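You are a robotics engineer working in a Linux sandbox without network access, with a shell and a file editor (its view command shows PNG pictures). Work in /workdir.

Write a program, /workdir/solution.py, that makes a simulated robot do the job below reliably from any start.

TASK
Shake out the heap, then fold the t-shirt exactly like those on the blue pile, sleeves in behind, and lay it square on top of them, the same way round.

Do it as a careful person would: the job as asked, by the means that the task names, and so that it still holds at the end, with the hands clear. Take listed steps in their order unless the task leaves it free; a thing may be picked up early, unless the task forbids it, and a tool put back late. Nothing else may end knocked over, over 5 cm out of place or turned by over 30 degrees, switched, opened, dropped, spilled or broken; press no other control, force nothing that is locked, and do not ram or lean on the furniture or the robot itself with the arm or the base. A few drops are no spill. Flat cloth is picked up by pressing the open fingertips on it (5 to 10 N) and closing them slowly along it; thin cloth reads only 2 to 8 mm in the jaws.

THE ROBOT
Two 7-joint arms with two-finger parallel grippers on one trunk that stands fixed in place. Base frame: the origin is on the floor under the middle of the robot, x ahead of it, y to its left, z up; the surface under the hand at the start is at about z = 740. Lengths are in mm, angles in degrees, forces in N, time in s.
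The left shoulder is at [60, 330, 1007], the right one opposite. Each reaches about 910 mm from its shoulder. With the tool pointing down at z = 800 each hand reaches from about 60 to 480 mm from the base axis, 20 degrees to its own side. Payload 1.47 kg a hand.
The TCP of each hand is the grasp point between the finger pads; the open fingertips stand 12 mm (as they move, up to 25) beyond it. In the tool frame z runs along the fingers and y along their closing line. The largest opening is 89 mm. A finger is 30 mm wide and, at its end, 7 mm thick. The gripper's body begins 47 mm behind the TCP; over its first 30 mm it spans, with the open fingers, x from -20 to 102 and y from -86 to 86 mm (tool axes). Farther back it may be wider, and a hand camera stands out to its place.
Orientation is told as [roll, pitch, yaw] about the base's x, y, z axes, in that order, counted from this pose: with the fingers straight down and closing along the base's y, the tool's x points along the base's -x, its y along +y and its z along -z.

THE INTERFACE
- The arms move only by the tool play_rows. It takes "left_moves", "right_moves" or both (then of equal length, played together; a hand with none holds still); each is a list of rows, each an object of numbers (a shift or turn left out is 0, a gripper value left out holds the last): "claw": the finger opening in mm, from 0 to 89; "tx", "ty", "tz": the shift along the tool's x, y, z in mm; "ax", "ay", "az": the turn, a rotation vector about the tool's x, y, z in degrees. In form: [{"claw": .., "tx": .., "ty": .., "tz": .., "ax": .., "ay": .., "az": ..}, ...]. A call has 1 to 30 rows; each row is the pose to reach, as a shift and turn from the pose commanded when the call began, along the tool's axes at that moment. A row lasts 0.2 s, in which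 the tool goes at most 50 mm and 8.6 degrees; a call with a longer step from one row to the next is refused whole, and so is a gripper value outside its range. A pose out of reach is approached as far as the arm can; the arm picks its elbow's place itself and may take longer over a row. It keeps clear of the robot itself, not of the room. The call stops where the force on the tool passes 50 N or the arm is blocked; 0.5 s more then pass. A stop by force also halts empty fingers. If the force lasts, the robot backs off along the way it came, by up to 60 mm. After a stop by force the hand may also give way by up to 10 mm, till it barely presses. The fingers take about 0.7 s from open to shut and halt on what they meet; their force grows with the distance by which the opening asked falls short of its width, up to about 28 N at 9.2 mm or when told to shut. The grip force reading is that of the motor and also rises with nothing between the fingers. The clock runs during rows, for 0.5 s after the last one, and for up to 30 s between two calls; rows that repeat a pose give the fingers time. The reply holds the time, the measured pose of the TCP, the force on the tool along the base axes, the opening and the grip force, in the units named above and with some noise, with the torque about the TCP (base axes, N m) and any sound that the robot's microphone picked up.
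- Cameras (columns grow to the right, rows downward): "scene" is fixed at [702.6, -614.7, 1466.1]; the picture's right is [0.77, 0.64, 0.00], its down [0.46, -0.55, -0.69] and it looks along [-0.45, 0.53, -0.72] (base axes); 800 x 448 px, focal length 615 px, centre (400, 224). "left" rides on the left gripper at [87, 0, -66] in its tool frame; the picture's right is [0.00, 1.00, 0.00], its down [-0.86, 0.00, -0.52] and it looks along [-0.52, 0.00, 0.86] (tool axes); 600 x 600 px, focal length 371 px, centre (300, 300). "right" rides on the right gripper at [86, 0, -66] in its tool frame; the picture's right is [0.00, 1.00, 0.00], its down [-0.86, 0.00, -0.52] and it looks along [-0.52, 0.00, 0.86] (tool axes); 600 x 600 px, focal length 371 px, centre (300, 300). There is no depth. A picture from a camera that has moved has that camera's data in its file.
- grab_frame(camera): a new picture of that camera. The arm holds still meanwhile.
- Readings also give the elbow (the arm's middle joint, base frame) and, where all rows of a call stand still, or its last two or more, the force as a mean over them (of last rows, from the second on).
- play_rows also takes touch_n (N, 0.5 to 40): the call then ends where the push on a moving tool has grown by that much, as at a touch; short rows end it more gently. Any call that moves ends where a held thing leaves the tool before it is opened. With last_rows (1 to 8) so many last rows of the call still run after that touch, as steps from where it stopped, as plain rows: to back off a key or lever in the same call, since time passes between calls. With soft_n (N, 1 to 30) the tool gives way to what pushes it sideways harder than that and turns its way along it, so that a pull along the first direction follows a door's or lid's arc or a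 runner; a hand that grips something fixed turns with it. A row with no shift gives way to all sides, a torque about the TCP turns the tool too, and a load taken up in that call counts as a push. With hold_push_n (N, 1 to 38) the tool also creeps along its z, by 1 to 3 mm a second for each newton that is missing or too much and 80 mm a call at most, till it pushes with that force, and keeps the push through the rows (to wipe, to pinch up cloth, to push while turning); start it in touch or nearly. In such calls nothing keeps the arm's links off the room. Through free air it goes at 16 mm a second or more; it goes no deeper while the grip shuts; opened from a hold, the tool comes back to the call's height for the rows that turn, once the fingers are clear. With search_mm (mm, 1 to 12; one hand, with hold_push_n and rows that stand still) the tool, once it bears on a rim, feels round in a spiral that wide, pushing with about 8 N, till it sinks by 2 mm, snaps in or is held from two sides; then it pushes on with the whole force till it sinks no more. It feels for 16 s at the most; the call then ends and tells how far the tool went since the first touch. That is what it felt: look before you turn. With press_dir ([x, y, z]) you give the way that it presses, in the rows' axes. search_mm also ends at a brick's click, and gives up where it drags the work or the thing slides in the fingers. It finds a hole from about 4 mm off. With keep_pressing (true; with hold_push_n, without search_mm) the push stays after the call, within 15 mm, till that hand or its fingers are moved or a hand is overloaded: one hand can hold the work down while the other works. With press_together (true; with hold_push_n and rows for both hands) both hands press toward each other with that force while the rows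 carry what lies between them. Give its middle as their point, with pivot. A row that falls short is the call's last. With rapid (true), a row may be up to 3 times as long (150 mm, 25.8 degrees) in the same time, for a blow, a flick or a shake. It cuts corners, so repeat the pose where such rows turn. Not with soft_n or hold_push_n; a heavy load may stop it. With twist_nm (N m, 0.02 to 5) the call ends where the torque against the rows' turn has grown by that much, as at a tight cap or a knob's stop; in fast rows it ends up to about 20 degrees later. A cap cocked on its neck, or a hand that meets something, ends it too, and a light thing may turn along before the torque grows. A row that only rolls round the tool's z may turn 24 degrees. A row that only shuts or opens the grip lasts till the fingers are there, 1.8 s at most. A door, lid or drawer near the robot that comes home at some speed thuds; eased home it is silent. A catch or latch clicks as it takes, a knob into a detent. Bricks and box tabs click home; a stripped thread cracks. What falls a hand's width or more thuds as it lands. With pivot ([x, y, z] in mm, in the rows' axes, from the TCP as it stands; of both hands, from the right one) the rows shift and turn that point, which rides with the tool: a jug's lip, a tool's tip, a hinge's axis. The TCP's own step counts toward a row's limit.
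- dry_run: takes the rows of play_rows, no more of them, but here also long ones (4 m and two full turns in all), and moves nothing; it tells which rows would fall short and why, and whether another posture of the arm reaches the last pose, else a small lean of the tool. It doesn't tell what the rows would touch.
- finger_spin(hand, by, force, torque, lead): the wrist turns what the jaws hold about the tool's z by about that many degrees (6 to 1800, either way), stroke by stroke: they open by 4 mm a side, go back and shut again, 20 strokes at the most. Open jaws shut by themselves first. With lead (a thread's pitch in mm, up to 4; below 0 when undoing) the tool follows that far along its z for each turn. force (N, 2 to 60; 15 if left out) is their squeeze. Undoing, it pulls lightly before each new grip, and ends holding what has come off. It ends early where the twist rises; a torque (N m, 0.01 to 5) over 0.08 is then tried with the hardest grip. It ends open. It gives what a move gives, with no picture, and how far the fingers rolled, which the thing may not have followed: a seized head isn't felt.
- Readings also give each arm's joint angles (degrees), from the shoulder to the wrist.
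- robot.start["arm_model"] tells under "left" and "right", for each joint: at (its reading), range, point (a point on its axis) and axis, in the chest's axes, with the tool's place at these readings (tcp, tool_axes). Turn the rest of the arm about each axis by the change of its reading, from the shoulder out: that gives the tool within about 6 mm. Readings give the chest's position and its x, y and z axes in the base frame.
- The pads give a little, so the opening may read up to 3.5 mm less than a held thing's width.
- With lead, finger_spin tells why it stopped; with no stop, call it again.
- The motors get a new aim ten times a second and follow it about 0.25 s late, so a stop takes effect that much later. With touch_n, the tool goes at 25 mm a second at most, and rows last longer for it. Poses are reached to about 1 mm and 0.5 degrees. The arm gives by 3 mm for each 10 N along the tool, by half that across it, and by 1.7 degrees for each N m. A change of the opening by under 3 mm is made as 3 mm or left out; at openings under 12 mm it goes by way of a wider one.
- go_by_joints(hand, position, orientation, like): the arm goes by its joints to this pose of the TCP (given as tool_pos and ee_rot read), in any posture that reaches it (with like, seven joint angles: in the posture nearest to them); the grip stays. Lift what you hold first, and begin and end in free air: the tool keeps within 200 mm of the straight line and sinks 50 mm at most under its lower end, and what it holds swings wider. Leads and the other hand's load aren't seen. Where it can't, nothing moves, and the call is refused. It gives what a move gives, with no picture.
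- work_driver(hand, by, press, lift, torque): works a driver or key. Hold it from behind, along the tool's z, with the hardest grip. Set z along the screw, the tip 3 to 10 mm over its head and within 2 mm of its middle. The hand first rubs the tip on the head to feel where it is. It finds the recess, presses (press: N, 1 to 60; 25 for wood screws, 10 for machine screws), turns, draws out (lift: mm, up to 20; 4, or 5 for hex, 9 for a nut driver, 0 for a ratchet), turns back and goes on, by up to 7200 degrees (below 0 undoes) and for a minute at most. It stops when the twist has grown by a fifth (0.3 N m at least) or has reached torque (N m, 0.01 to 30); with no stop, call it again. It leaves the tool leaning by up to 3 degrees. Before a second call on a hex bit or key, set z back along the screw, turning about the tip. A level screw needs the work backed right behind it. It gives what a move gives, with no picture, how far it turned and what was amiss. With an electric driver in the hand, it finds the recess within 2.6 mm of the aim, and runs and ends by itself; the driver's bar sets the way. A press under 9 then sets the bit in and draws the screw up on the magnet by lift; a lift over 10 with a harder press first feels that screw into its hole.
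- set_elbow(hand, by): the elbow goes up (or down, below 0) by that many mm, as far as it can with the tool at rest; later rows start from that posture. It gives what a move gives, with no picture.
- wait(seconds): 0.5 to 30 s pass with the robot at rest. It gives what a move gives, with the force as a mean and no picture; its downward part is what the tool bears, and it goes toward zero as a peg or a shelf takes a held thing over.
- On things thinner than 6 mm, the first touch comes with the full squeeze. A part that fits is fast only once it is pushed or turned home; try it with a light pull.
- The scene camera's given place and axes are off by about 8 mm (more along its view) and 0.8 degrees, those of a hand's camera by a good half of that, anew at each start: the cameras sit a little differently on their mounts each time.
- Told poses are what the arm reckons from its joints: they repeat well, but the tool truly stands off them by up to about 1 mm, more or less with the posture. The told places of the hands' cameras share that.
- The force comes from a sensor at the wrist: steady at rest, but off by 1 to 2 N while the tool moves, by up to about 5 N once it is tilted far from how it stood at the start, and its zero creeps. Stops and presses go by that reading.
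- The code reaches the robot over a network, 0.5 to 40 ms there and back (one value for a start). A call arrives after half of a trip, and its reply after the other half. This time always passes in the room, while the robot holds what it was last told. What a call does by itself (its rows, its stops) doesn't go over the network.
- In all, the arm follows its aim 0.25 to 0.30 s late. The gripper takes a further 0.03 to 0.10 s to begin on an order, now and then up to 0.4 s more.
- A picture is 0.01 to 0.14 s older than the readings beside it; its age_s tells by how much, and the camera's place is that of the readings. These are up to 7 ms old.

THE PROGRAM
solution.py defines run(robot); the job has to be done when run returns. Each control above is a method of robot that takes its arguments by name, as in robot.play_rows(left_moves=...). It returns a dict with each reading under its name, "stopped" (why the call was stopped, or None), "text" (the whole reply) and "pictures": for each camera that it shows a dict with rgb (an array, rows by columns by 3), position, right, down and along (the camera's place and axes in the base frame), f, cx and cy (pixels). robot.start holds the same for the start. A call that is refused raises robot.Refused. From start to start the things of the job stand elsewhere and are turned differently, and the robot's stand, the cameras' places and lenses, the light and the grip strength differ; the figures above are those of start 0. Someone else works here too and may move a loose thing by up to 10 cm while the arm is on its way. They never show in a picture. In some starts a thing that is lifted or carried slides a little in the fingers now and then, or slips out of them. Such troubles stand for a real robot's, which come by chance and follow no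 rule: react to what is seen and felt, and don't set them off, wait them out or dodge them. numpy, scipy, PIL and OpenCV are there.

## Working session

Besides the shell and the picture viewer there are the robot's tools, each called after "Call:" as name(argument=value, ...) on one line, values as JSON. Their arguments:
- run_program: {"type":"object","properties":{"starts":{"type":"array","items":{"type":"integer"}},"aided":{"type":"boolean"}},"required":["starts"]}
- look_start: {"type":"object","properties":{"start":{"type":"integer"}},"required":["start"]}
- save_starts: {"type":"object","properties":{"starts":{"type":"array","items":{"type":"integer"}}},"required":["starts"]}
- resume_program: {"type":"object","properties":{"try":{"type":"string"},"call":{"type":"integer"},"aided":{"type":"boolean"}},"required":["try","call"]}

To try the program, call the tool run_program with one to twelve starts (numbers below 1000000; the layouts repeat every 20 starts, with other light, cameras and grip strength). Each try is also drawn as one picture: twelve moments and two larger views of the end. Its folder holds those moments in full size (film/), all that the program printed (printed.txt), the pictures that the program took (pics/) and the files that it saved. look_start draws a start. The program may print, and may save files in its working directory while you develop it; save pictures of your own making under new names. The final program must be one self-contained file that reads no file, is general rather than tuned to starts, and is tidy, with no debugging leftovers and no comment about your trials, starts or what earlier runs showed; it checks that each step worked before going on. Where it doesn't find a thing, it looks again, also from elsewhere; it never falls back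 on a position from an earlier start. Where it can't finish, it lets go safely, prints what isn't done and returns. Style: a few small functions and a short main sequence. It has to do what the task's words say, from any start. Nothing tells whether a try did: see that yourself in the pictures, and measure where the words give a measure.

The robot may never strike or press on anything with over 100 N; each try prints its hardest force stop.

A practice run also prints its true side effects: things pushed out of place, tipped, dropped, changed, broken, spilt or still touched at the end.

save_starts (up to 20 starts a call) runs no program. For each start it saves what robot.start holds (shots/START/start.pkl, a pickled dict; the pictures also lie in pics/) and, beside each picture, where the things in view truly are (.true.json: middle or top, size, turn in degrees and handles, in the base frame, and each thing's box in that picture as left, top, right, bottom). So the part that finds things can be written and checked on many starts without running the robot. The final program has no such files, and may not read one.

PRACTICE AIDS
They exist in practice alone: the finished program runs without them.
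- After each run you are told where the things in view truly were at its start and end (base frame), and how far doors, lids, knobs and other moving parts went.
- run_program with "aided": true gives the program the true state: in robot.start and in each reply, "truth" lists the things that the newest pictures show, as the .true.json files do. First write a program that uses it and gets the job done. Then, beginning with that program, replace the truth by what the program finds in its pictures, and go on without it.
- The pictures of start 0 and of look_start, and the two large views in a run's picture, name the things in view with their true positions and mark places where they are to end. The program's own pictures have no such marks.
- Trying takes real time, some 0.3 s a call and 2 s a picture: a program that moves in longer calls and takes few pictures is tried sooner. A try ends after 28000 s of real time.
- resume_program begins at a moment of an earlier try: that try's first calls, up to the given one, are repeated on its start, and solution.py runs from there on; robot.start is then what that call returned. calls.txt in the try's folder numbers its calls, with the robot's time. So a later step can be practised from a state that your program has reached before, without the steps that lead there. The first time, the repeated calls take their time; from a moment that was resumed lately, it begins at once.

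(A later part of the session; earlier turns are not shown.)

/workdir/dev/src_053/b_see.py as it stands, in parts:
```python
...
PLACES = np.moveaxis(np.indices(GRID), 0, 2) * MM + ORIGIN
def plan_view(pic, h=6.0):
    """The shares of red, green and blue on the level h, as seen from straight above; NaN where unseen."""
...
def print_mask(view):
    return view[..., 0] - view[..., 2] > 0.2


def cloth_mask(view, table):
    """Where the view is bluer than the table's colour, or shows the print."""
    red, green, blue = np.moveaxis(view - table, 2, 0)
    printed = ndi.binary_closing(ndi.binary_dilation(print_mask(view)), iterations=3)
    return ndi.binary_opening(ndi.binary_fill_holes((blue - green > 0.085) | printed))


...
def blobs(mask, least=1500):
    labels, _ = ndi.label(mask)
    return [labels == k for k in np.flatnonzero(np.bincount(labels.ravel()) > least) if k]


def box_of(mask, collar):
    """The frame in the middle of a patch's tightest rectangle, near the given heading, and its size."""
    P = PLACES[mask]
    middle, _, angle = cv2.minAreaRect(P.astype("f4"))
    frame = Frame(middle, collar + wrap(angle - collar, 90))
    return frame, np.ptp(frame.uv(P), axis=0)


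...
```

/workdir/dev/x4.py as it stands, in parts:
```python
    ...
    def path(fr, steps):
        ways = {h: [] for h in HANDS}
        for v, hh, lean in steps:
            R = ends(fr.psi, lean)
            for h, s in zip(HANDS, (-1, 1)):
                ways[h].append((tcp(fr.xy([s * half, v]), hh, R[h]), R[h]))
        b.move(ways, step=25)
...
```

```bash
cd /workdir; cat dev/crop.py dev/looks.py; grep -E "^(STATE|hem|chord|open|fit|SPAN|MISHAP)" runs/054_start60/log.txt | cut -c1-200; python3 dev/crop.py 7 0.6 150,850,-750,50 $(dev/looks.py 054_start60 0 14)
```

```text
import sys
from PIL import Image, ImageDraw
n=int(sys.argv[1]); sc=float(sys.argv[2]); x0,x1,y0,y1=map(float,sys.argv[3].split(',')); fs=sys.argv[4:]
box=tuple(int(v) for v in ((y0+950)/2,(x0-150)/2,(y1+950)/2,(x1-150)/2))
w,h=int((box[2]-box[0])*sc),int((box[3]-box[1])*sc)
M=Image.new('RGB',(w*n,h*((len(fs)+n-1)//n)))
for k,f in enumerate(fs):
    i=Image.open(f).convert('RGB').crop(box).resize((w,h),Image.LANCZOS)
    ImageDraw.Draw(i).text((3,h-12),f.replace('runs/','').replace('.png','').replace('start','s').replace('plan_',''),fill=(255,255,0))
    M.paste(i,((k%n)*w,(k//n)*h))
M.save('/tmp/m.png')
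"""usage: looks.py run_start first count [cols scale] -> montage of the looks of the shake-out"""
import sys,re,subprocess
d='runs/'+sys.argv[1]; L=open(d+'/log.txt').read().splitlines()
k=next(i for i,l in enumerate(L) if l.startswith('room'))
fs=[f"{d}/plan_{int(l.split()[0][1:]):03d}.png" for l in L[k:] if re.match(r'#\d+ look',l)]
a,n=int(sys.argv[2]),int(sys.argv[3])
print(' '.join(fs[a:a+n]))
STATE s False None
STATE s False None
STATE S False None
SPAN 504.88 5.33
hem 0.84
chord 271.19 [-25.92, -26.73, -28.83, -31.91, -34.99, 1.84, 10.41, 16.27]
STATE R False None
SPAN 463.61 33.74
hem 0.96
STATE H False [[534.0, -382.0], 185, 146]
SPAN 286.49 4.7
hem 0.96
STATE T False [[235.0, -329.0], 2, 151]
SPAN 368.99 90.04
hem 0.87
STATE V True [[448.0, -522.0], 107, 157]
SPAN 442.63 -35.99
hem 0.89
STATE V True [[434.0, -467.0], 150, 154]
SPAN 470.51 1.27
hem 0.88
STATE V True [[421.0, -477.0], 152, 157]
SPAN 477.12 1.74
hem 0.84
STATE s True None
STATE s False None
STATE s False None
STATE S False None
SPAN 439.67 -0.97
hem 0.84
chord 329.66 [41.97, 60.65, 52.08, 51.0, 47.88, 43.06, 35.22, 21.74]
STATE R False None
SPAN 301.16 -49.24bash: dev/looks.py: Permission denied
Traceback (most recent call last):
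AttributeError: '_idat' object has no attribute 'fileno'

During handling of the above exception, another exception occurred:

Traceback (most recent call last):
  File "/workdir/dev/crop.py", line 11, in <module>
    M.save('/tmp/m.png')
    ~~~~~~^^^^^^^^^^^^^^
ValueError: cannot write empty image
```

View /tmp/m.png

```bash
cd /workdir; chmod +x dev/looks.py; sed -i '1i #!/usr/bin/env python3' dev/looks.py; python3 dev/crop.py 9 0.52 150,850,-750,50 $(for s in 60 61 64 65 68; do dev/looks.py 054_start$s 1 9; done)
```

```text
(no output)
```

View /tmp/m.png

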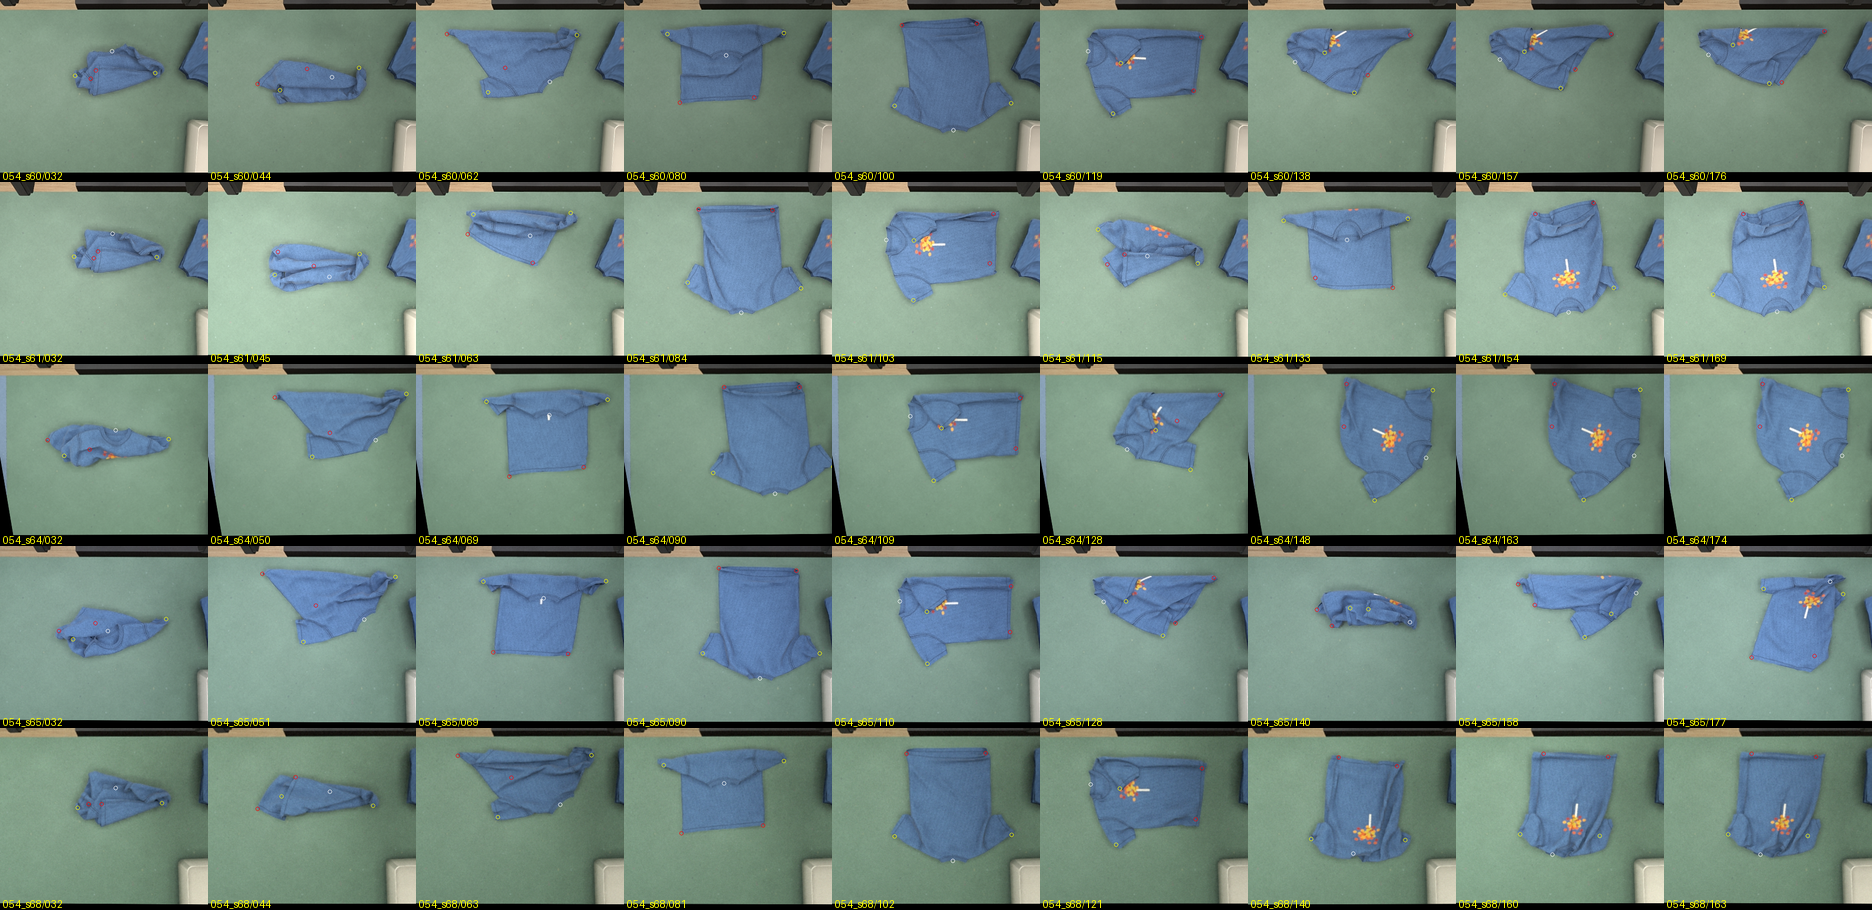

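```bash
cd /workdir; grep -E "^(open)" runs/054_start66/log.txt runs/054_start6[2578]/log.txt runs/054_start7*/log.txt| cut -c1-200; python3 dev/crop.py 10 0.47 150,850,-750,50 $(for s in 62 63 66 73 78; do dev/looks.py 054_start$s 1 10; done)
```

```text
runs/054_start66/log.txt:open 43.98 [172.45, 168.69] [325.09, 320.66, 327.81]
runs/054_start66/log.txt:open 37.41 [163.05, 171.62] [332.33, 321.6, 336.92]
runs/054_start66/log.txt:open 31.92 [163.69, 166.81] [338.62, 328.32, 337.94]
runs/054_start66/log.txt:open 42.8 [160.82, 168.61] [327.12, 314.25, 324.23]
runs/054_start66/log.txt:open 37.76 [155.23, 177.11] [337.22, 317.88, 329.8]
runs/054_start66/log.txt:open 40.57 [157.3, 177.94] [335.63, 317.88, 307.82]
runs/054_start62/log.txt:open 8.36 [193.7, 176.56] [430.41, 425.94, 438.96]
runs/054_start67/log.txt:open 7.11 [186.98, 194.19] [429.68, 434.68, 430.12]
runs/054_start68/log.txt:open 8.98 [193.24, 162.06] [402.92, 403.57, 396.78]
runs/054_start73/log.txt:open 86.74 [212.74, 157.49] [255.59, 298.12, 344.48]
runs/054_start78/log.txt:open 4.32 [176.99, 197.44] [416.08, 424.59, 433.69]
```

View /tmp/m.png

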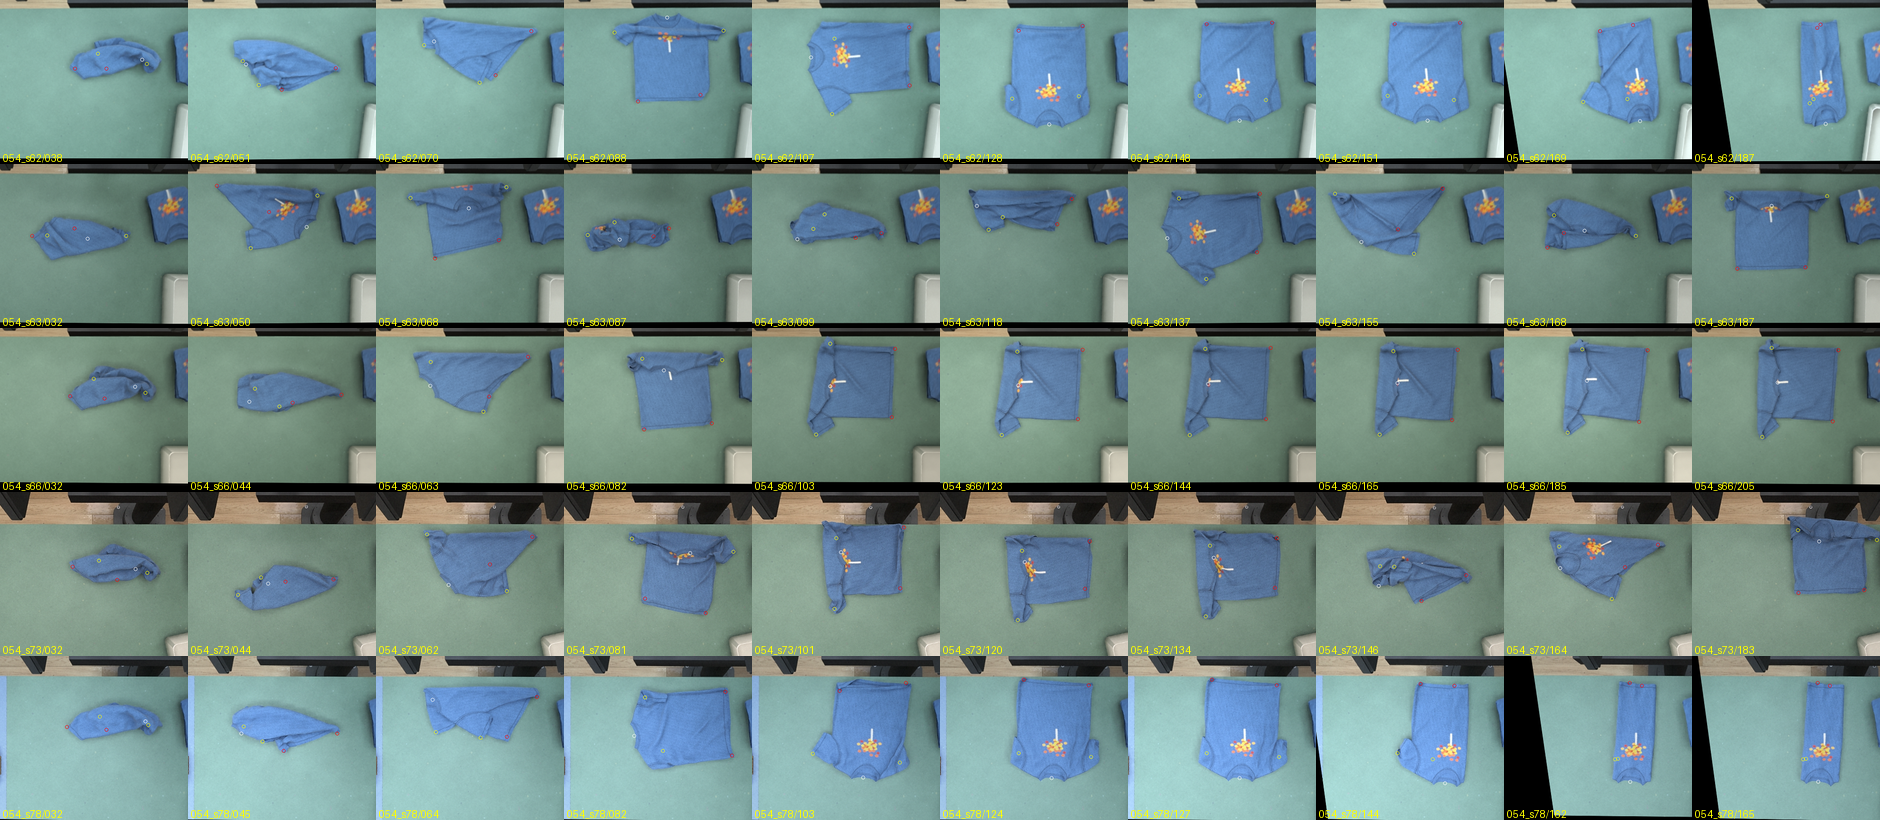

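```bash
cd /workdir; cat runs/054_start69/log.txt | cut -c1-200; tail -22 runs/054_start62/log.txt | cut -c1-220; tail -14 runs/054_start68/log.txt | cut -c1-260; grep -B8 -A3 SHORT runs/054_start73/log.txt | cut -c1-220;  grep -B4 -A3 SHORT runs/054_start65/log.txt | cut -c1-220; grep -c UNTWISTED runs/054*/log.txt; python3 dev/crop.py 4 1 150,700,-400,400 runs/054_start69/raw_00{4,6,8}.png $(ls runs/054_start62/raw* | tail -3) runs/054_start62/raw_{151,169}.png
```

```text
VAR {'open': 32, 'H': [150, 115], 'loss': 5, 'slope': 1, 'lines': [[19, 22], [19, 17]], 'dv': 8, 'stop_at': 16, 'cup': 17, 'roll': 15, 'inset': 12}
#1 [2s 4] joints  | l [300, 520, 339] F[0.0, -0.3, 0.1] w88.8 g0 j17
#2 [4s 7] joints  | r [408, -150, 565] F[-0.2, -0.3, 0.2] w88.8 g0 j24
#3 [5s 7]  claw89  | r [408, -150, 565] F[0.4, -0.2, 0.2] w88.8 g0 j24
#4 look [[[439.0, -245.0, 741.0], [511.0, -236.0, 741.0], [567.0, -339.0, 741.0], [463.0, -164.0, 741.0]], [602.0, -263.0, 745.0], 0.2, 851.0]
#5 [7s 9]  claw89  | r [408, -19, 564] F[0.0, 0.7, 0.2] w88.8 g0 j48
#6 look [[[439.0, -245.0, 741.0], [511.0, -236.0, 741.0], [567.0, -339.0, 741.0], [463.0, -164.0, 741.0]], [602.0, -263.0, 745.0], 0.2, 851.0]
#7 [10s 11]  claw89  | r [406, -351, 565] F[0.3, 0.2, 0.0] w88.8 g0 j-4
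#8 look [[[439.0, -245.0, 741.0], [511.0, -236.0, 741.0], [567.0, -339.0, 741.0], [463.0, -164.0, 741.0]], [602.0, -263.0, 745.0], 0.2, 851.0]
RESTART the pile was not found
#9 [12s 12]  claw36  | l [300, 520, 340] F[0.1, -0.1, -0.1] w36.5 g0 j17 | r [406, -351, 565] F[0.2, -0.1, 0.1] w35.5 g0 j-4
#10 [13s 13]   | l [300, 520, 340] F[0.1, -0.1, 0.0] w36.5 g0 j17 | r [406, -351, 565] F[0.0, -0.2, 0.2] w35.5 g0 j-4
#176 [1536s 400] hold_push_n press_dir claw[18, 0]  | l [270, -274, 2] F[0.0, 0.4, 7.2] w2.9 g27 j80
#177 [1550s 403] touch_n stopped in row 2 (right hand): touch; the commanded pose now l | r [644, -259, 3] F[-0.2, 0.4, 0.8] w31.6 g0 j31
#178 [1586s 409] hold_push_n press_dir claw[18, 0]  | r [645, -258, 2] F[-0.9, 0.9, 7.1] w3.2 g12 j32
#179 [1592s 410]  claw0  | l [270, -273, 3] F[0.6, 0.3, 1.4] w2.9 g27 j80 | r [645, -258, 2] F[-0.8, 0.9, 7.1] w3.2 g12 j32
#180 [1605s 412]   | l [270, -257, 48] F[0.4, 0.2, -0.1] w2.9 g27 j79 | r [641, -245, 46] F[-0.2, 0.4, -0.5] w3.2 g13 j29
#181 [1616s 414] touch_n  | l [258, -257, 49] F[1.6, 0.3, 0.1] w2.9 g27 j80 | r [673, -243, 45] F[-1.8, 0.4, -0.4] w3.2 g12 j27
#182 [1639s 417]   | l [258, -268, 18] F[1.5, 0.0, 0.1] w2.9 g27 j81 | r [674, -254, 18] F[-1.7, 0.4, -0.3] w3.2 g12 j27
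#183 [1646s 418]  claw22  | l [258, -267, 18] F[0.2, 0.3, 0.4] w21.5 g0 j81 | r [674, -253, 18] F[-0.2, 0.4, -0.5] w22.0 g0 j27
#184 [1651s 420]   | l [259, -282, 90] F[-0.2, 0.1, -0.3] w21.5 g0 j80 | r [673, -269, 90] F[-0.1, 0.4, -0.4] w22.0 g0 j21
#185 [1654s 424]  claw89  | l [302, 519, 341] F[0.0, -0.1, 0.4] w88.4 g0 j26
#186 [1656s 428]  claw89  | r [407, -96, 565] F[-0.3, 0.8, 0.0] w88.7 g0 j31
#187 look [[[254.0, -203.0, 743.0], [269.0, -217.0, 749.0], [591.0, -250.0, 741.0], [573.0, -233.0, 741.0]], [678.0, -182.0, 742.0], 0.49, 770.0]
pile? [461.54, -192.16] 183.81 [175.08, 424.79] 0.89
#188 [1659s 429]  claw89  | r [409, -149, 565] F[-0.1, 0.6, -0.3] w88.7 g0 j20
#189 look [[[254.0, -203.0, 743.0], [269.0, -217.0, 749.0], [591.0, -250.0, 741.0], [573.0, -233.0, 741.0]], [678.0, -182.0, 742.0], 0.49, 770.0]
pile? [461.49, -194.3] 183.81 [175.34, 424.66] 0.89
#190 [1660s 431]  claw89  | r [408, -20, 565] F[0.1, 0.1, 0.4] w88.7 g0 j51
#191 look [[[254.0, -203.0, 743.0], [269.0, -217.0, 749.0], [591.0, -250.0, 741.0], [573.0, -233.0, 741.0]], [678.0, -182.0, 742.0], 0.49, 770.0]
pile? [461.54, -191.6] 184.09 [170.42, 424.92] 0.89
RESTART the pile was not found
#192 [1663s 432]  claw36  | l [301, 520, 341] F[-0.2, 0.2, 0.5] w36.5 g0 j26 | r [408, -20, 565] F[-0.2, 0.5, -0.2] w35.7 g0 j51
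#193 [1664s 433]   | l [301, 520, 341] F[-0.1, 0.2, 0.5] w36.5 g0 j26 | r [408, -20, 565] F[-0.2, 0.6, -0.2] w35.7 g0 j51
#204 [1938s 466] touch_n stopped in row 2 (left hand): touch; the commanded pose now li | l [480, -125, 0] F[-0.9, -0.4, 0.6] w54.1 g0 j-89
#205 [1969s 472] hold_push_n press_dir claw[40, 26, 0]  | l [480, -126, 2] F[-1.6, -0.7, 6.2] w6.0 g4 j-89
#206 [1982s 475] touch_n stopped in row 2 (right hand): touch; the commanded pose now l | r [474, -255, 1] F[0.4, 0.2, 2.7] w54.1 g0 j-148
#207 [2027s 481] hold_push_n press_dir claw[40, 26, 0]  | r [474, -254, 2] F[-1.4, 0.4, 8.4] w6.5 g5 j-147
#208 [2032s 482]  claw0  | l [480, -125, 3] F[-0.9, -0.6, 0.9] w6.0 g3 j-89 | r [474, -254, 2] F[-1.5, 0.4, 8.6] w6.5 g4 j-147
#209 [2079s 489]   | l [484, 176, 306] F[-1.8, -1.2, -1.8] w5.7 g3 j-94 | r [483, 30, 303] F[0.5, 1.0, 0.6] w3.9 g28 j-106
SNAP half 73.19 [[-38.0, 32.0, -158.0], [71.0, 35.0, -194.0], [17.0, 6.0, -116.0], [-59.0, 6.0, -173.0]]
#211 [2124s 497]   | l [251, 177, 67] F[-1.0, -0.5, -0.9] w5.7 g3 j-21 | r [247, 30, 68] F[0.4, 0.4, 0.7] w3.9 g28 j-147
#212 [2129s 498]  claw20  | l [251, 177, 67] F[-1.2, -0.5, -1.0] w19.5 g0 j-21 | r [245, 30, 68] F[0.3, 0.6, 0.9] w20.0 g0 j-147
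#213 [2135s 498]   | l [250, 177, 67] F[-1.1, -0.6, -0.8] w19.5 g0 j-21 | r [236, 30, 71] F[0.4, 0.4, 0.5] w20.0 g0 j-148
SHORT ['left hand out of reach, approached as far as the arm can: row 1 (row 1: joint 4 at its end (1 is at the shoulder); short by 16.0 mm and 0.0 degrees)'] [[69.9, -110.0, -85.9, 181.0, -85.6, 87.0, -20.7], [38.4, -10.2, 27.5, 157.0, 126.2, 17.9, -147.7]]
RESTART a hand fell short of its aim
#214 [2141s 500]  claw36  | l [250, 177, 67] F[-1.0, -0.6, -0.8] w35.6 g0 j-21 | r [236, 30, 71] F[0.4, 0.4, 0.5] w35.9 g0 j-148
#215 [2146s 501]   | l [243, 195, 154] F[-1.0, -0.7, -0.9] w35.6 g0 j-21 | r [230, -3, 148] F[0.4, 1.0, 1.0] w35.9 g0 j-101
#122 [1284s 298]  claw40  | l [363, -124, 81] F[0.3, -0.2, -0.4] w39.6 g0 j3
#123 [1285s 299]   | l [359, -122, 40] F[-0.1, -0.5, -0.1] w39.6 g0 j6 | r [346, -433, 40] F[-0.3, -0.1, 0.0] w40.0 g0 j70
#124 [1294s 301] touch_n stopped in row 2 (left hand): touch; the commanded pose now li | l [359, -123, 2] F[-0.1, -0.5, 1.1] w39.6 g0 j7
#125 [1341s 308] hold_push_n press_dir claw[26, 0]  | l [361, -123, 3] F[1.6, -0.8, 7.7] w6.4 g7 j7
#126 [1356s 310] touch_n stopped in row 2 (right hand): touch; the commanded pose now l | r [346, -432, 5] F[-0.8, 0.4, 2.7] w39.6 g0 j71
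#127 [1372s 312] hold_push_n press_dir claw[26, 0]  | r [348, -433, 5] F[-0.7, 1.6, 9.3] w5.5 g19 j71
#128 [1377s 313]  claw0  | l [361, -123, 4] F[0.7, -0.6, 2.0] w5.3 g4 j7 | r [348, -433, 5] F[-0.4, 1.5, 8.9] w5.5 g19 j71
#129 [1382s 314]   | l [361, -125, 23] F[0.4, -0.5, -0.3] w5.3 g3 j7 | r [346, -424, 43] F[0.1, 0.2, -0.5] w5.5 g18 j71
SHORT ['left hand out of reach, approached as far as the arm can: row 1 (row 1: joint 1 at its end (1 is at the shoulder); short by 22.0 mm and 0.0 degrees)'] [[175.4, -82.6, -91.2, 104.5, -83.5, 87.1, 7.1], [-26.0, -14.
MISHAP a hand fell short of its aim
#130 [1387s 315]  claw36  | l [361, -125, 23] F[0.2, -0.3, -0.4] w36.1 g0 j7 | r [346, -424, 44] F[-0.2, -0.3, -0.1] w35.6 g0 j71
#131 [1390s 316]   | l [361, -124, 113] F[0.6, -0.3, -0.5] w36.1 g0 j5 | r [346, -424, 133] F[-0.2, -0.2, -0.1] w35.6 g0 j71
hem 0.97
STATE H True [[403.0, -411.0], 90, 147]
#199 [1934s 464]  claw40  | r [537, -401, 80] F[0.8, 0.9, 0.1] w39.6 g0 j12
#200 [1937s 469]  claw40  | l [281, -331, 106] F[0.6, 0.1, -0.4] w39.6 g0 j92
SHORT ['left hand out of reach, approached as far as the arm can: row 17 (row 17: the arm would meet the other arm; short by 31.0 mm and 1.0 degrees)'] [[62.7, 43.5, 23.1, 78.4, -52.5, 57.5, 91.7]]
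MISHAP a hand fell short of its aim
#201 [1938s 470]  claw36  | l [281, -331, 106] F[0.6, 0.5, -0.5] w35.5 g0 j92 | r [537, -401, 80] F[0.2, 1.1, -0.2] w35.5 g0 j12
#202 [1939s 471]   | l [257, -324, 189] F[-0.2, 0.3, -0.5] w35.5 g0 j88 | r [537, -402, 171] F[0.8, 1.0, 0.3] w35.5 g0 j3
runs/054_start60/log.txt:0
runs/054_start61/log.txt:1
runs/054_start62/log.txt:1
runs/054_start63/log.txt:1
runs/054_start64/log.txt:0
runs/054_start65/log.txt:3
runs/054_start66/log.txt:1
runs/054_start67/log.txt:0
runs/054_start68/log.txt:0
runs/054_start69/log.txt:0
runs/054_start73/log.txt:0
runs/054_start78/log.txt:0
```

View /tmp/m.png

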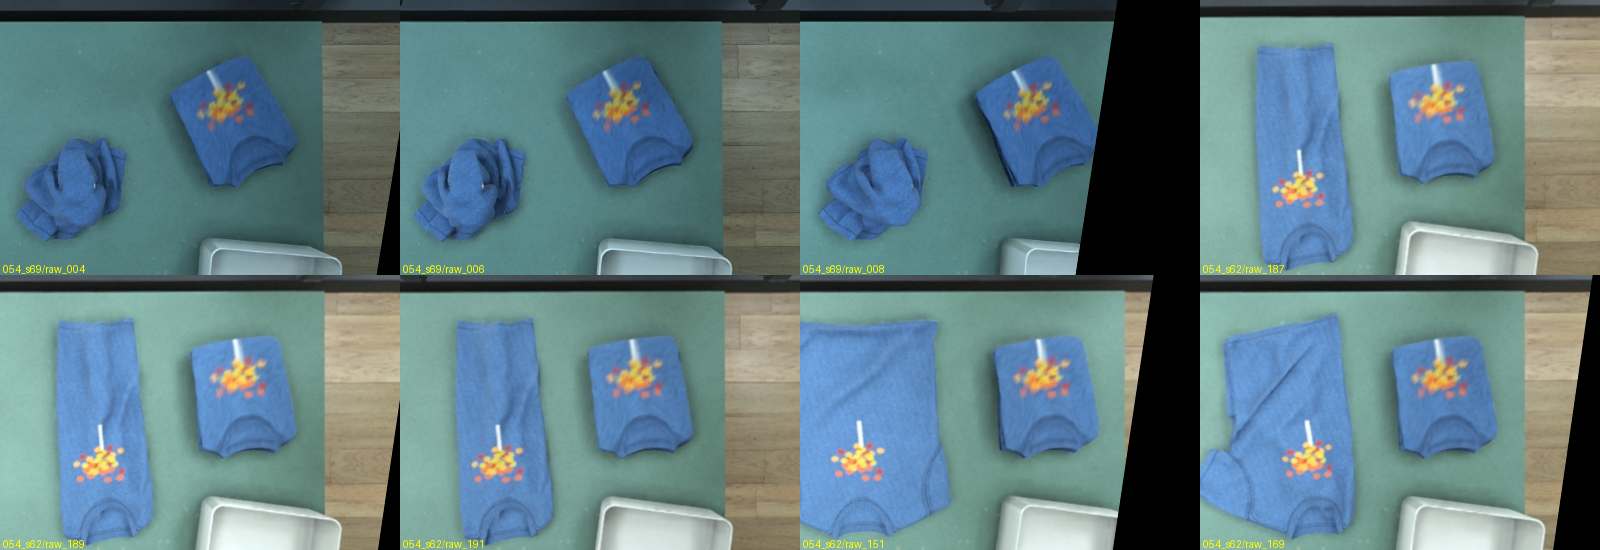

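```bash
cd /workdir; ls runs/054_start69/pics; cat runs/054_start69/pics/$(ls runs/054_start69/pics | grep json | tail -1); ls dev; ls shots | wc -l; ls runs | cut -c1-3 | uniq -c | tail -32 | tr '\n' ' '; nproc
```

```text
000_left.json
000_left.png
000_right.json
000_right.png
000_scene.json
000_scene.png
005_right.json
005_right.png
007_right.json
007_right.png
009_right.json
009_right.png
{"position": [467.9, -352.4, 1425.2], "right": [0.0009, -1.0, 0.0008], "down": [-0.9818, -0.0007, 0.1898], "along": [-0.1898, -0.0009, -0.9818], "f": 371.4, "cx": 300.0, "cy": 300.0, "age_s": 0.036}base.py
build.py
chain.py
core.py
crop.py
kin.py
layouts.py
lib2.py
looks.py
mont.py
off.py
plans.py
res.py
show.py
show2.py
src
src_026
src_031
src_032
src_044
src_053
stages.py
summ.py
u1.py
vstack.py
x1.py
x2.py
x3.py
x4.py
20
      1 023       1 024       1 025       1 026       1 027       1 028       1 029       1 030      12 031      12 032       1 033       1 034       1 035       1 036       1 037       1 038       1 039       1 040       1 041       1 042       1 043       1 044       1 045      12 046       1 047       1 048       1 049       1 050       1 051       1 052       1 053      12 054 2
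```

```bash
cd /workdir; cat dev/kin.py dev/layouts.py; cat > dev/ol.py <<'EOF'
"""offline library: the source parts with a silent log"""
import glob, json, re, numpy as np
from PIL import Image
def log(*a): pass
for f in sorted(glob.glob('/workdir/dev/src/[a-y]_*.py')): exec(open(f).read())
def load(p):
    d = {k: np.array(v) if isinstance(v, list) else v for k, v in json.load(open(p[:-4] + '.json')).items()}
    d['rgb'] = np.array(Image.open(p).convert('RGB')); return d
EOF
cat > /tmp/t1.py <<'EOF'
import sys; sys.path.insert(0,'/workdir/dev')
from ol import *
for d in sorted(glob.glob('/workdir/runs/0[345]*_start*')):
    ps = sorted(glob.glob(d+'/pics/005_right.png'))
    if not ps: continue
    pic = load(ps[0])
    top, foot = plan_view(pic, 40), plan_view(pic, 0)
    colour = np.nanmedian(foot[60:280], axis=(0, 1))
    out=[]
    for patch in blobs(cloth_mask(top, colour) & cloth_mask(foot, colour)):
        printed = PLACES[patch & print_mask(top)]
        frame, size = box_of(patch, 0)
        if len(printed)>100: out.append((len(printed), int(np.isnan(top[ndi.binary_dilation(patch, iterations=3)][:,0]).sum()), size.round().tolist(), round(patch.sum()*4/size.prod(),2), np.round((np.nanmedian(top[patch],0)-colour)@[0,-1,1],3).item()))
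    print(d[-11:], colour.round(2), int(pic['rgb'].mean()), out)
EOF
python3 /tmp/t1.py
```

```text
import pickle, numpy as np
from scipy.spatial.transform import Rotation as Rot
from scipy.optimize import least_squares
S=pickle.load(open('/workdir/shots/0/start.pkl','rb'))
M=S['arm_model']; CH=np.array([0,0,1007.])
def rod(a,t):
    K=np.array([[0,-a[2],a[1]],[a[2],0,-a[0]],[-a[1],a[0],0]])
    return np.eye(3)+np.sin(t)*K+(1-np.cos(t))*K@K
def fk(h,q,full=False):
    m=M[h]; R=np.eye(3); t=np.zeros(3); pts=[];axs=[]
    for i in range(7):
        a=np.array(m['axis'][i]); a/=np.linalg.norm(a); p=np.array(m['point'][i])
        pts.append(R@p+t+CH); axs.append(R@a)
        Ri=rod(a,np.radians(q[i]-m['at'][i]))
        t=t+R@(p-Ri@p); R=R@Ri
    P=R@np.array(m['tcp'])+t+CH; T=R@np.array(m['tool_axes']).T
    return (P,T,np.array(pts),np.array(axs)) if full else (P,T)
def ik(h,p,R,q0,it=80):
    rg=np.array(M[h]['range']); q=np.array(q0,float)
    for k in range(it):
        P,T,pts,axs=fk(h,q,True)
        e=np.r_[p-P,200*Rot.from_matrix(R@T.T).as_rotvec()]
        if np.linalg.norm(e)<0.3: break
        J=np.r_[np.cross(axs,P-pts).T,200*axs.T]
        e*=min(1,80/np.linalg.norm(e))
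        dq=np.degrees(J.T@np.linalg.solve(J@J.T+100*np.eye(6),e))
        lim=((q+dq<rg[:,0])|(q+dq>rg[:,1]))
        if lim.any():
            J[:,lim]=0; dq=np.degrees(J.T@np.linalg.solve(J@J.T+100*np.eye(6),e))
        q=np.clip(q+dq,rg[:,0],rg[:,1])
    P,T=fk(h,q)
    return q,np.linalg.norm(np.r_[p-P,200*Rot.from_matrix(R@T.T).as_rotvec()])
def ori(az,tilt=0,spin=0):
    """fingers lean by tilt from straight down toward azimuth az; camera on the az side at spin 0"""
    return Rot.from_euler('ZYZ',[az,180-tilt,180-spin],degrees=True).as_matrix()
def seed(h,p):
    sh=np.array([60,330 if h=='left' else -330]); az=np.degrees(np.arctan2(p[1]-sh[1],p[0]-sh[0]))
    return [-az if h=='left' else az,10,0,90,0,80,0],az
if __name__=='__main__':
    print(ori(0).round(2), ori(0,90).round(2))
    for h in ('left','right'):
        P,T=fk(h,[0,10,0,90,0,80,0]); print(h,P,T.round(2))
    for tilt in (0,15,30,45,60,90):
        out=[]
        for z in (750,850,1000,1150,1300,1400,1500):
            ok=[r for r in range(150,1000,20) if ik('right',np.array([60+r,-330,z]),ori(0,tilt),[0,10,0,90,0,80,0])[1]<1]
            out.append((z,min(ok),max(ok)) if ok else (z,None))
        print(tilt,out)
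import json,glob,numpy as np
for s in range(20):
    T={}
    for f in glob.glob(f'shots/{s}/pics/*.true.json'):
        for t in json.load(open(f))['things']:
            T[(t['name'],round(t['centre'][2]/10) if 'centre' in t else 0)]=t
    out=[];P=[]
    for (n,z),t in T.items():
        if n.startswith('folded'):
            a=np.radians(t['yaw']); c=np.array(t['centre'][:2])
            for i in(-1,1):
                for j in(-1,1): P.append(c+i*94.5*np.array([np.cos(a),np.sin(a)])+j*114.5*np.array([-np.sin(a),np.cos(a)]))
            if z>=77: out.append(f"pile {c} {t['yaw']+90:.0f}")
        elif n.startswith('blue painting'): out.append(f"heap {t['centre'][:2]}")
        else: out.append(f"{n[:10]} {t['centre'][:2]}")
    P=np.array(P)
    print(s,'rightmost',P[P[:,1].argmin()].round() if len(P) else None,*sorted(out))
031_start20 [0.29 0.37 0.33] 115 [(526, 0, [178.0, 218.0], np.float64(0.87), 0.163)]
031_start21 [0.33 0.36 0.31] 110 [(722, 0, [180.0, 221.0], np.float64(0.89), 0.151)]
031_start22 [0.31 0.37 0.32] 104 [(635, 0, [174.0, 216.0], np.float64(0.88), 0.16)]
031_start23 [0.29 0.37 0.34] 133 [(455, 0, [174.0, 214.0], np.float64(0.87), 0.153)]
031_start24 [0.3  0.37 0.33] 98 [(620, 0, [174.0, 215.0], np.float64(0.88), 0.16)]
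031_start25 [0.29 0.36 0.34] 101 [(584, 0, [176.0, 218.0], np.float64(0.86), 0.16)]
031_start26 [0.3  0.37 0.33] 108 [(588, 0, [175.0, 217.0], np.float64(0.88), 0.162)]
031_start27 [0.31 0.37 0.32] 116 [(614, 0, [176.0, 218.0], np.float64(0.88), 0.154)]
031_start28 [0.3  0.37 0.33] 111 [(469, 0, [174.0, 216.0], np.float64(0.82), 0.158)]
031_start29 [0.29 0.37 0.34] 83 [(511, 0, [179.0, 221.0], np.float64(0.86), 0.167)]
031_start30 [0.31 0.37 0.32] 116 [(626, 0, [179.0, 222.0], np.float64(0.88), 0.158)]
031_start31 [0.31 0.36 0.33] 119 [(647, 0, [177.0, 219.0], np.float64(0.88), 0.158)]
032_start32 [0.32 0.37 0.31] 92 [(713, 0, [176.0, 220.0], np.float64(0.91), 0.162)]
032_start33 [0.29 0.36 0.34] 98 [(595, 0, [177.0, 220.0], np.float64(0.86), 0.161)]
032_start34 [0.33 0.36 0.3 ] 109 [(2360, 266, [108.0, 164.0], np.float64(0.69), -0.037), (745, 0, [173.0, 214.0], np.float64(0.89), 0.149), (4286, 685, [74.0, 347.0], np.float64(0.73), -0.042)]
032_start35 [0.3  0.37 0.33] 146 [(422, 0, [173.0, 215.0], np.float64(0.82), 0.153)]
032_start36 [0.31 0.37 0.33] 102 [(610, 0, [180.0, 220.0], np.float64(0.9), 0.16)]
032_start37 [0.3  0.37 0.33] 104 [(530, 0, [176.0, 218.0], np.float64(0.87), 0.156)]
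032_start38 [0.31 0.37 0.32] 94 [(649, 0, [177.0, 218.0], np.float64(0.87), 0.159)]
032_start39 [0.3  0.36 0.34] 128 [(474, 0, [176.0, 217.0], np.float64(0.86), 0.154)]
032_start40 [0.31 0.36 0.33] 138 [(521, 0, [180.0, 220.0], np.float64(0.86), 0.151)]
032_start42 [0.32 0.37 0.32] 122 [(634, 0, [174.0, 216.0], np.float64(0.88), 0.152)]
032_start46 [0.31 0.37 0.32] 110 [(612, 0, [175.0, 217.0], np.float64(0.88), 0.158)]
032_start47 [0.3  0.36 0.33] 96 [(592, 0, [174.0, 218.0], np.float64(0.88), 0.161)]
046_start48 [0.29 0.37 0.33] 112 [(486, 0, [176.0, 220.0], np.float64(0.81), 0.159)]
046_start49 [0.31 0.37 0.32] 116 [(628, 0, [176.0, 217.0], np.float64(0.87), 0.149)]
046_start50 [0.29 0.37 0.33] 121 [(448, 0, [174.0, 217.0], np.float64(0.83), 0.156)]
046_start51 [0.28 0.37 0.35] 123 [(378, 0, [180.0, 222.0], np.float64(0.8), 0.157)]
046_start52 [0.31 0.36 0.32] 100 [(667, 0, [178.0, 222.0], np.float64(0.89), 0.16)]
046_start53 [0.3  0.37 0.33] 99 [(607, 0, [176.0, 219.0], np.float64(0.86), 0.16)]
046_start54 [0.31 0.36 0.32] 89 [(654, 0, [176.0, 217.0], np.float64(0.89), 0.161)]
046_start55 [0.3  0.37 0.33] 101 [(516, 0, [174.0, 217.0], np.float64(0.87), 0.164)]
046_start56 [0.3  0.37 0.33] 125 [(581, 0, [178.0, 218.0], np.float64(0.89), 0.151)]
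046_start57 [0.31 0.37 0.32] 113 [(589, 0, [176.0, 217.0], np.float64(0.9), 0.154)]
046_start58 [0.31 0.36 0.32] 128 [(620, 0, [172.0, 214.0], np.float64(0.87), 0.154)]
046_start59 [0.27 0.37 0.36] 99 [(379, 0, [179.0, 222.0], np.float64(0.81), 0.17)]
054_start60 [0.31 0.37 0.32] 99 [(655, 0, [178.0, 220.0], np.float64(0.9), 0.162)]
054_start61 [0.31 0.37 0.32] 117 [(636, 0, [176.0, 218.0], np.float64(0.89), 0.154)]
054_start62 [0.28 0.37 0.35] 127 []
054_start63 [0.29 0.37 0.34] 91 [(492, 0, [176.0, 217.0], np.float64(0.88), 0.167)]
054_start64 [0.3  0.37 0.32] 103 [(623, 0, [175.0, 216.0], np.float64(0.88), 0.157)]
054_start65 [0.3  0.36 0.34] 119 [(566, 0, [173.0, 215.0], np.float64(0.87), 0.158)]
054_start66 [0.3  0.37 0.32] 99 [(612, 0, [175.0, 218.0], np.float64(0.89), 0.162)]
054_start67 [0.29 0.37 0.33] 97 [(575, 0, [178.0, 222.0], np.float64(0.88), 0.164)]
054_start68 [0.31 0.38 0.32] 98 [(611, 0, [176.0, 220.0], np.float64(0.87), 0.159)]
054_start69 [0.25 0.37 0.38] 93 []
054_start73 [0.31 0.37 0.33] 94 [(641, 0, [176.0, 218.0], np.float64(0.86), 0.161)]
054_start78 [0.28 0.36 0.36] 122 [(333, 0, [174.0, 216.0], np.float64(0.78), 0.16)]
```

```bash
cd /workdir; cat > /tmp/t2.py <<'EOF'
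import sys; sys.path.insert(0,'/workdir/dev')
from ol import *
T=[]
for d in sorted(glob.glob('/workdir/runs/0[345]*_start*')):
    ps = sorted(glob.glob(d+'/pics/005_right.png'))
    if not ps: continue
    pic = load(ps[0])
    colour = np.nanmedian(plan_view(pic, 0)[60:280], axis=(0, 1))
    pic['rgb'] = pic['rgb'] / (3*colour)
    top = plan_view(pic, 40)
    r,g,b = np.moveaxis(top,2,0)
    cloth = ndi.binary_fill_holes(ndi.binary_opening(b-g>0.08))
    out=[]
    for patch in blobs(cloth):
        if (patch&(r-b>0.15)).sum()>100:
            P=ndi.binary_erosion(patch,iterations=3)
            f,size=box_of(patch,0)
            out.append((np.nanmedian(top[P],0).round(3).tolist(), [int((patch&(r-b>t)).sum()) for t in (0.05,0.1,0.15,0.2,0.25)], size.round().tolist(), round(float(patch.sum()*4/size.prod()),2)))
    if abs(colour[0]-0.305)>0.02 or d.endswith('60'): print(d[-11:], colour.round(2), out); T.append(np.dstack([np.clip((b-g)/0.2,0,1),np.clip((r-b)/0.4,0,1),np.clip(np.linalg.norm(top-1/3,axis=2)/0.07,0,1)])[:300,280:680])
Image.fromarray((np.nan_to_num(np.vstack([np.hstack(T[:4]),np.hstack(T[-4:])]))*255).astype('u1')).save('/tmp/m.png')
EOF
python3 /tmp/t2.py
```

```text
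031_start21 [0.33 0.36 0.31] []
032_start34 [0.33 0.36 0.3 ] []
046_start51 [0.28 0.37 0.35] []
046_start59 [0.27 0.37 0.36] []
054_start60 [0.31 0.37 0.32] []
054_start62 [0.28 0.37 0.35] []
054_start69 [0.25 0.37 0.38] []
054_start78 [0.28 0.36 0.36] []
```

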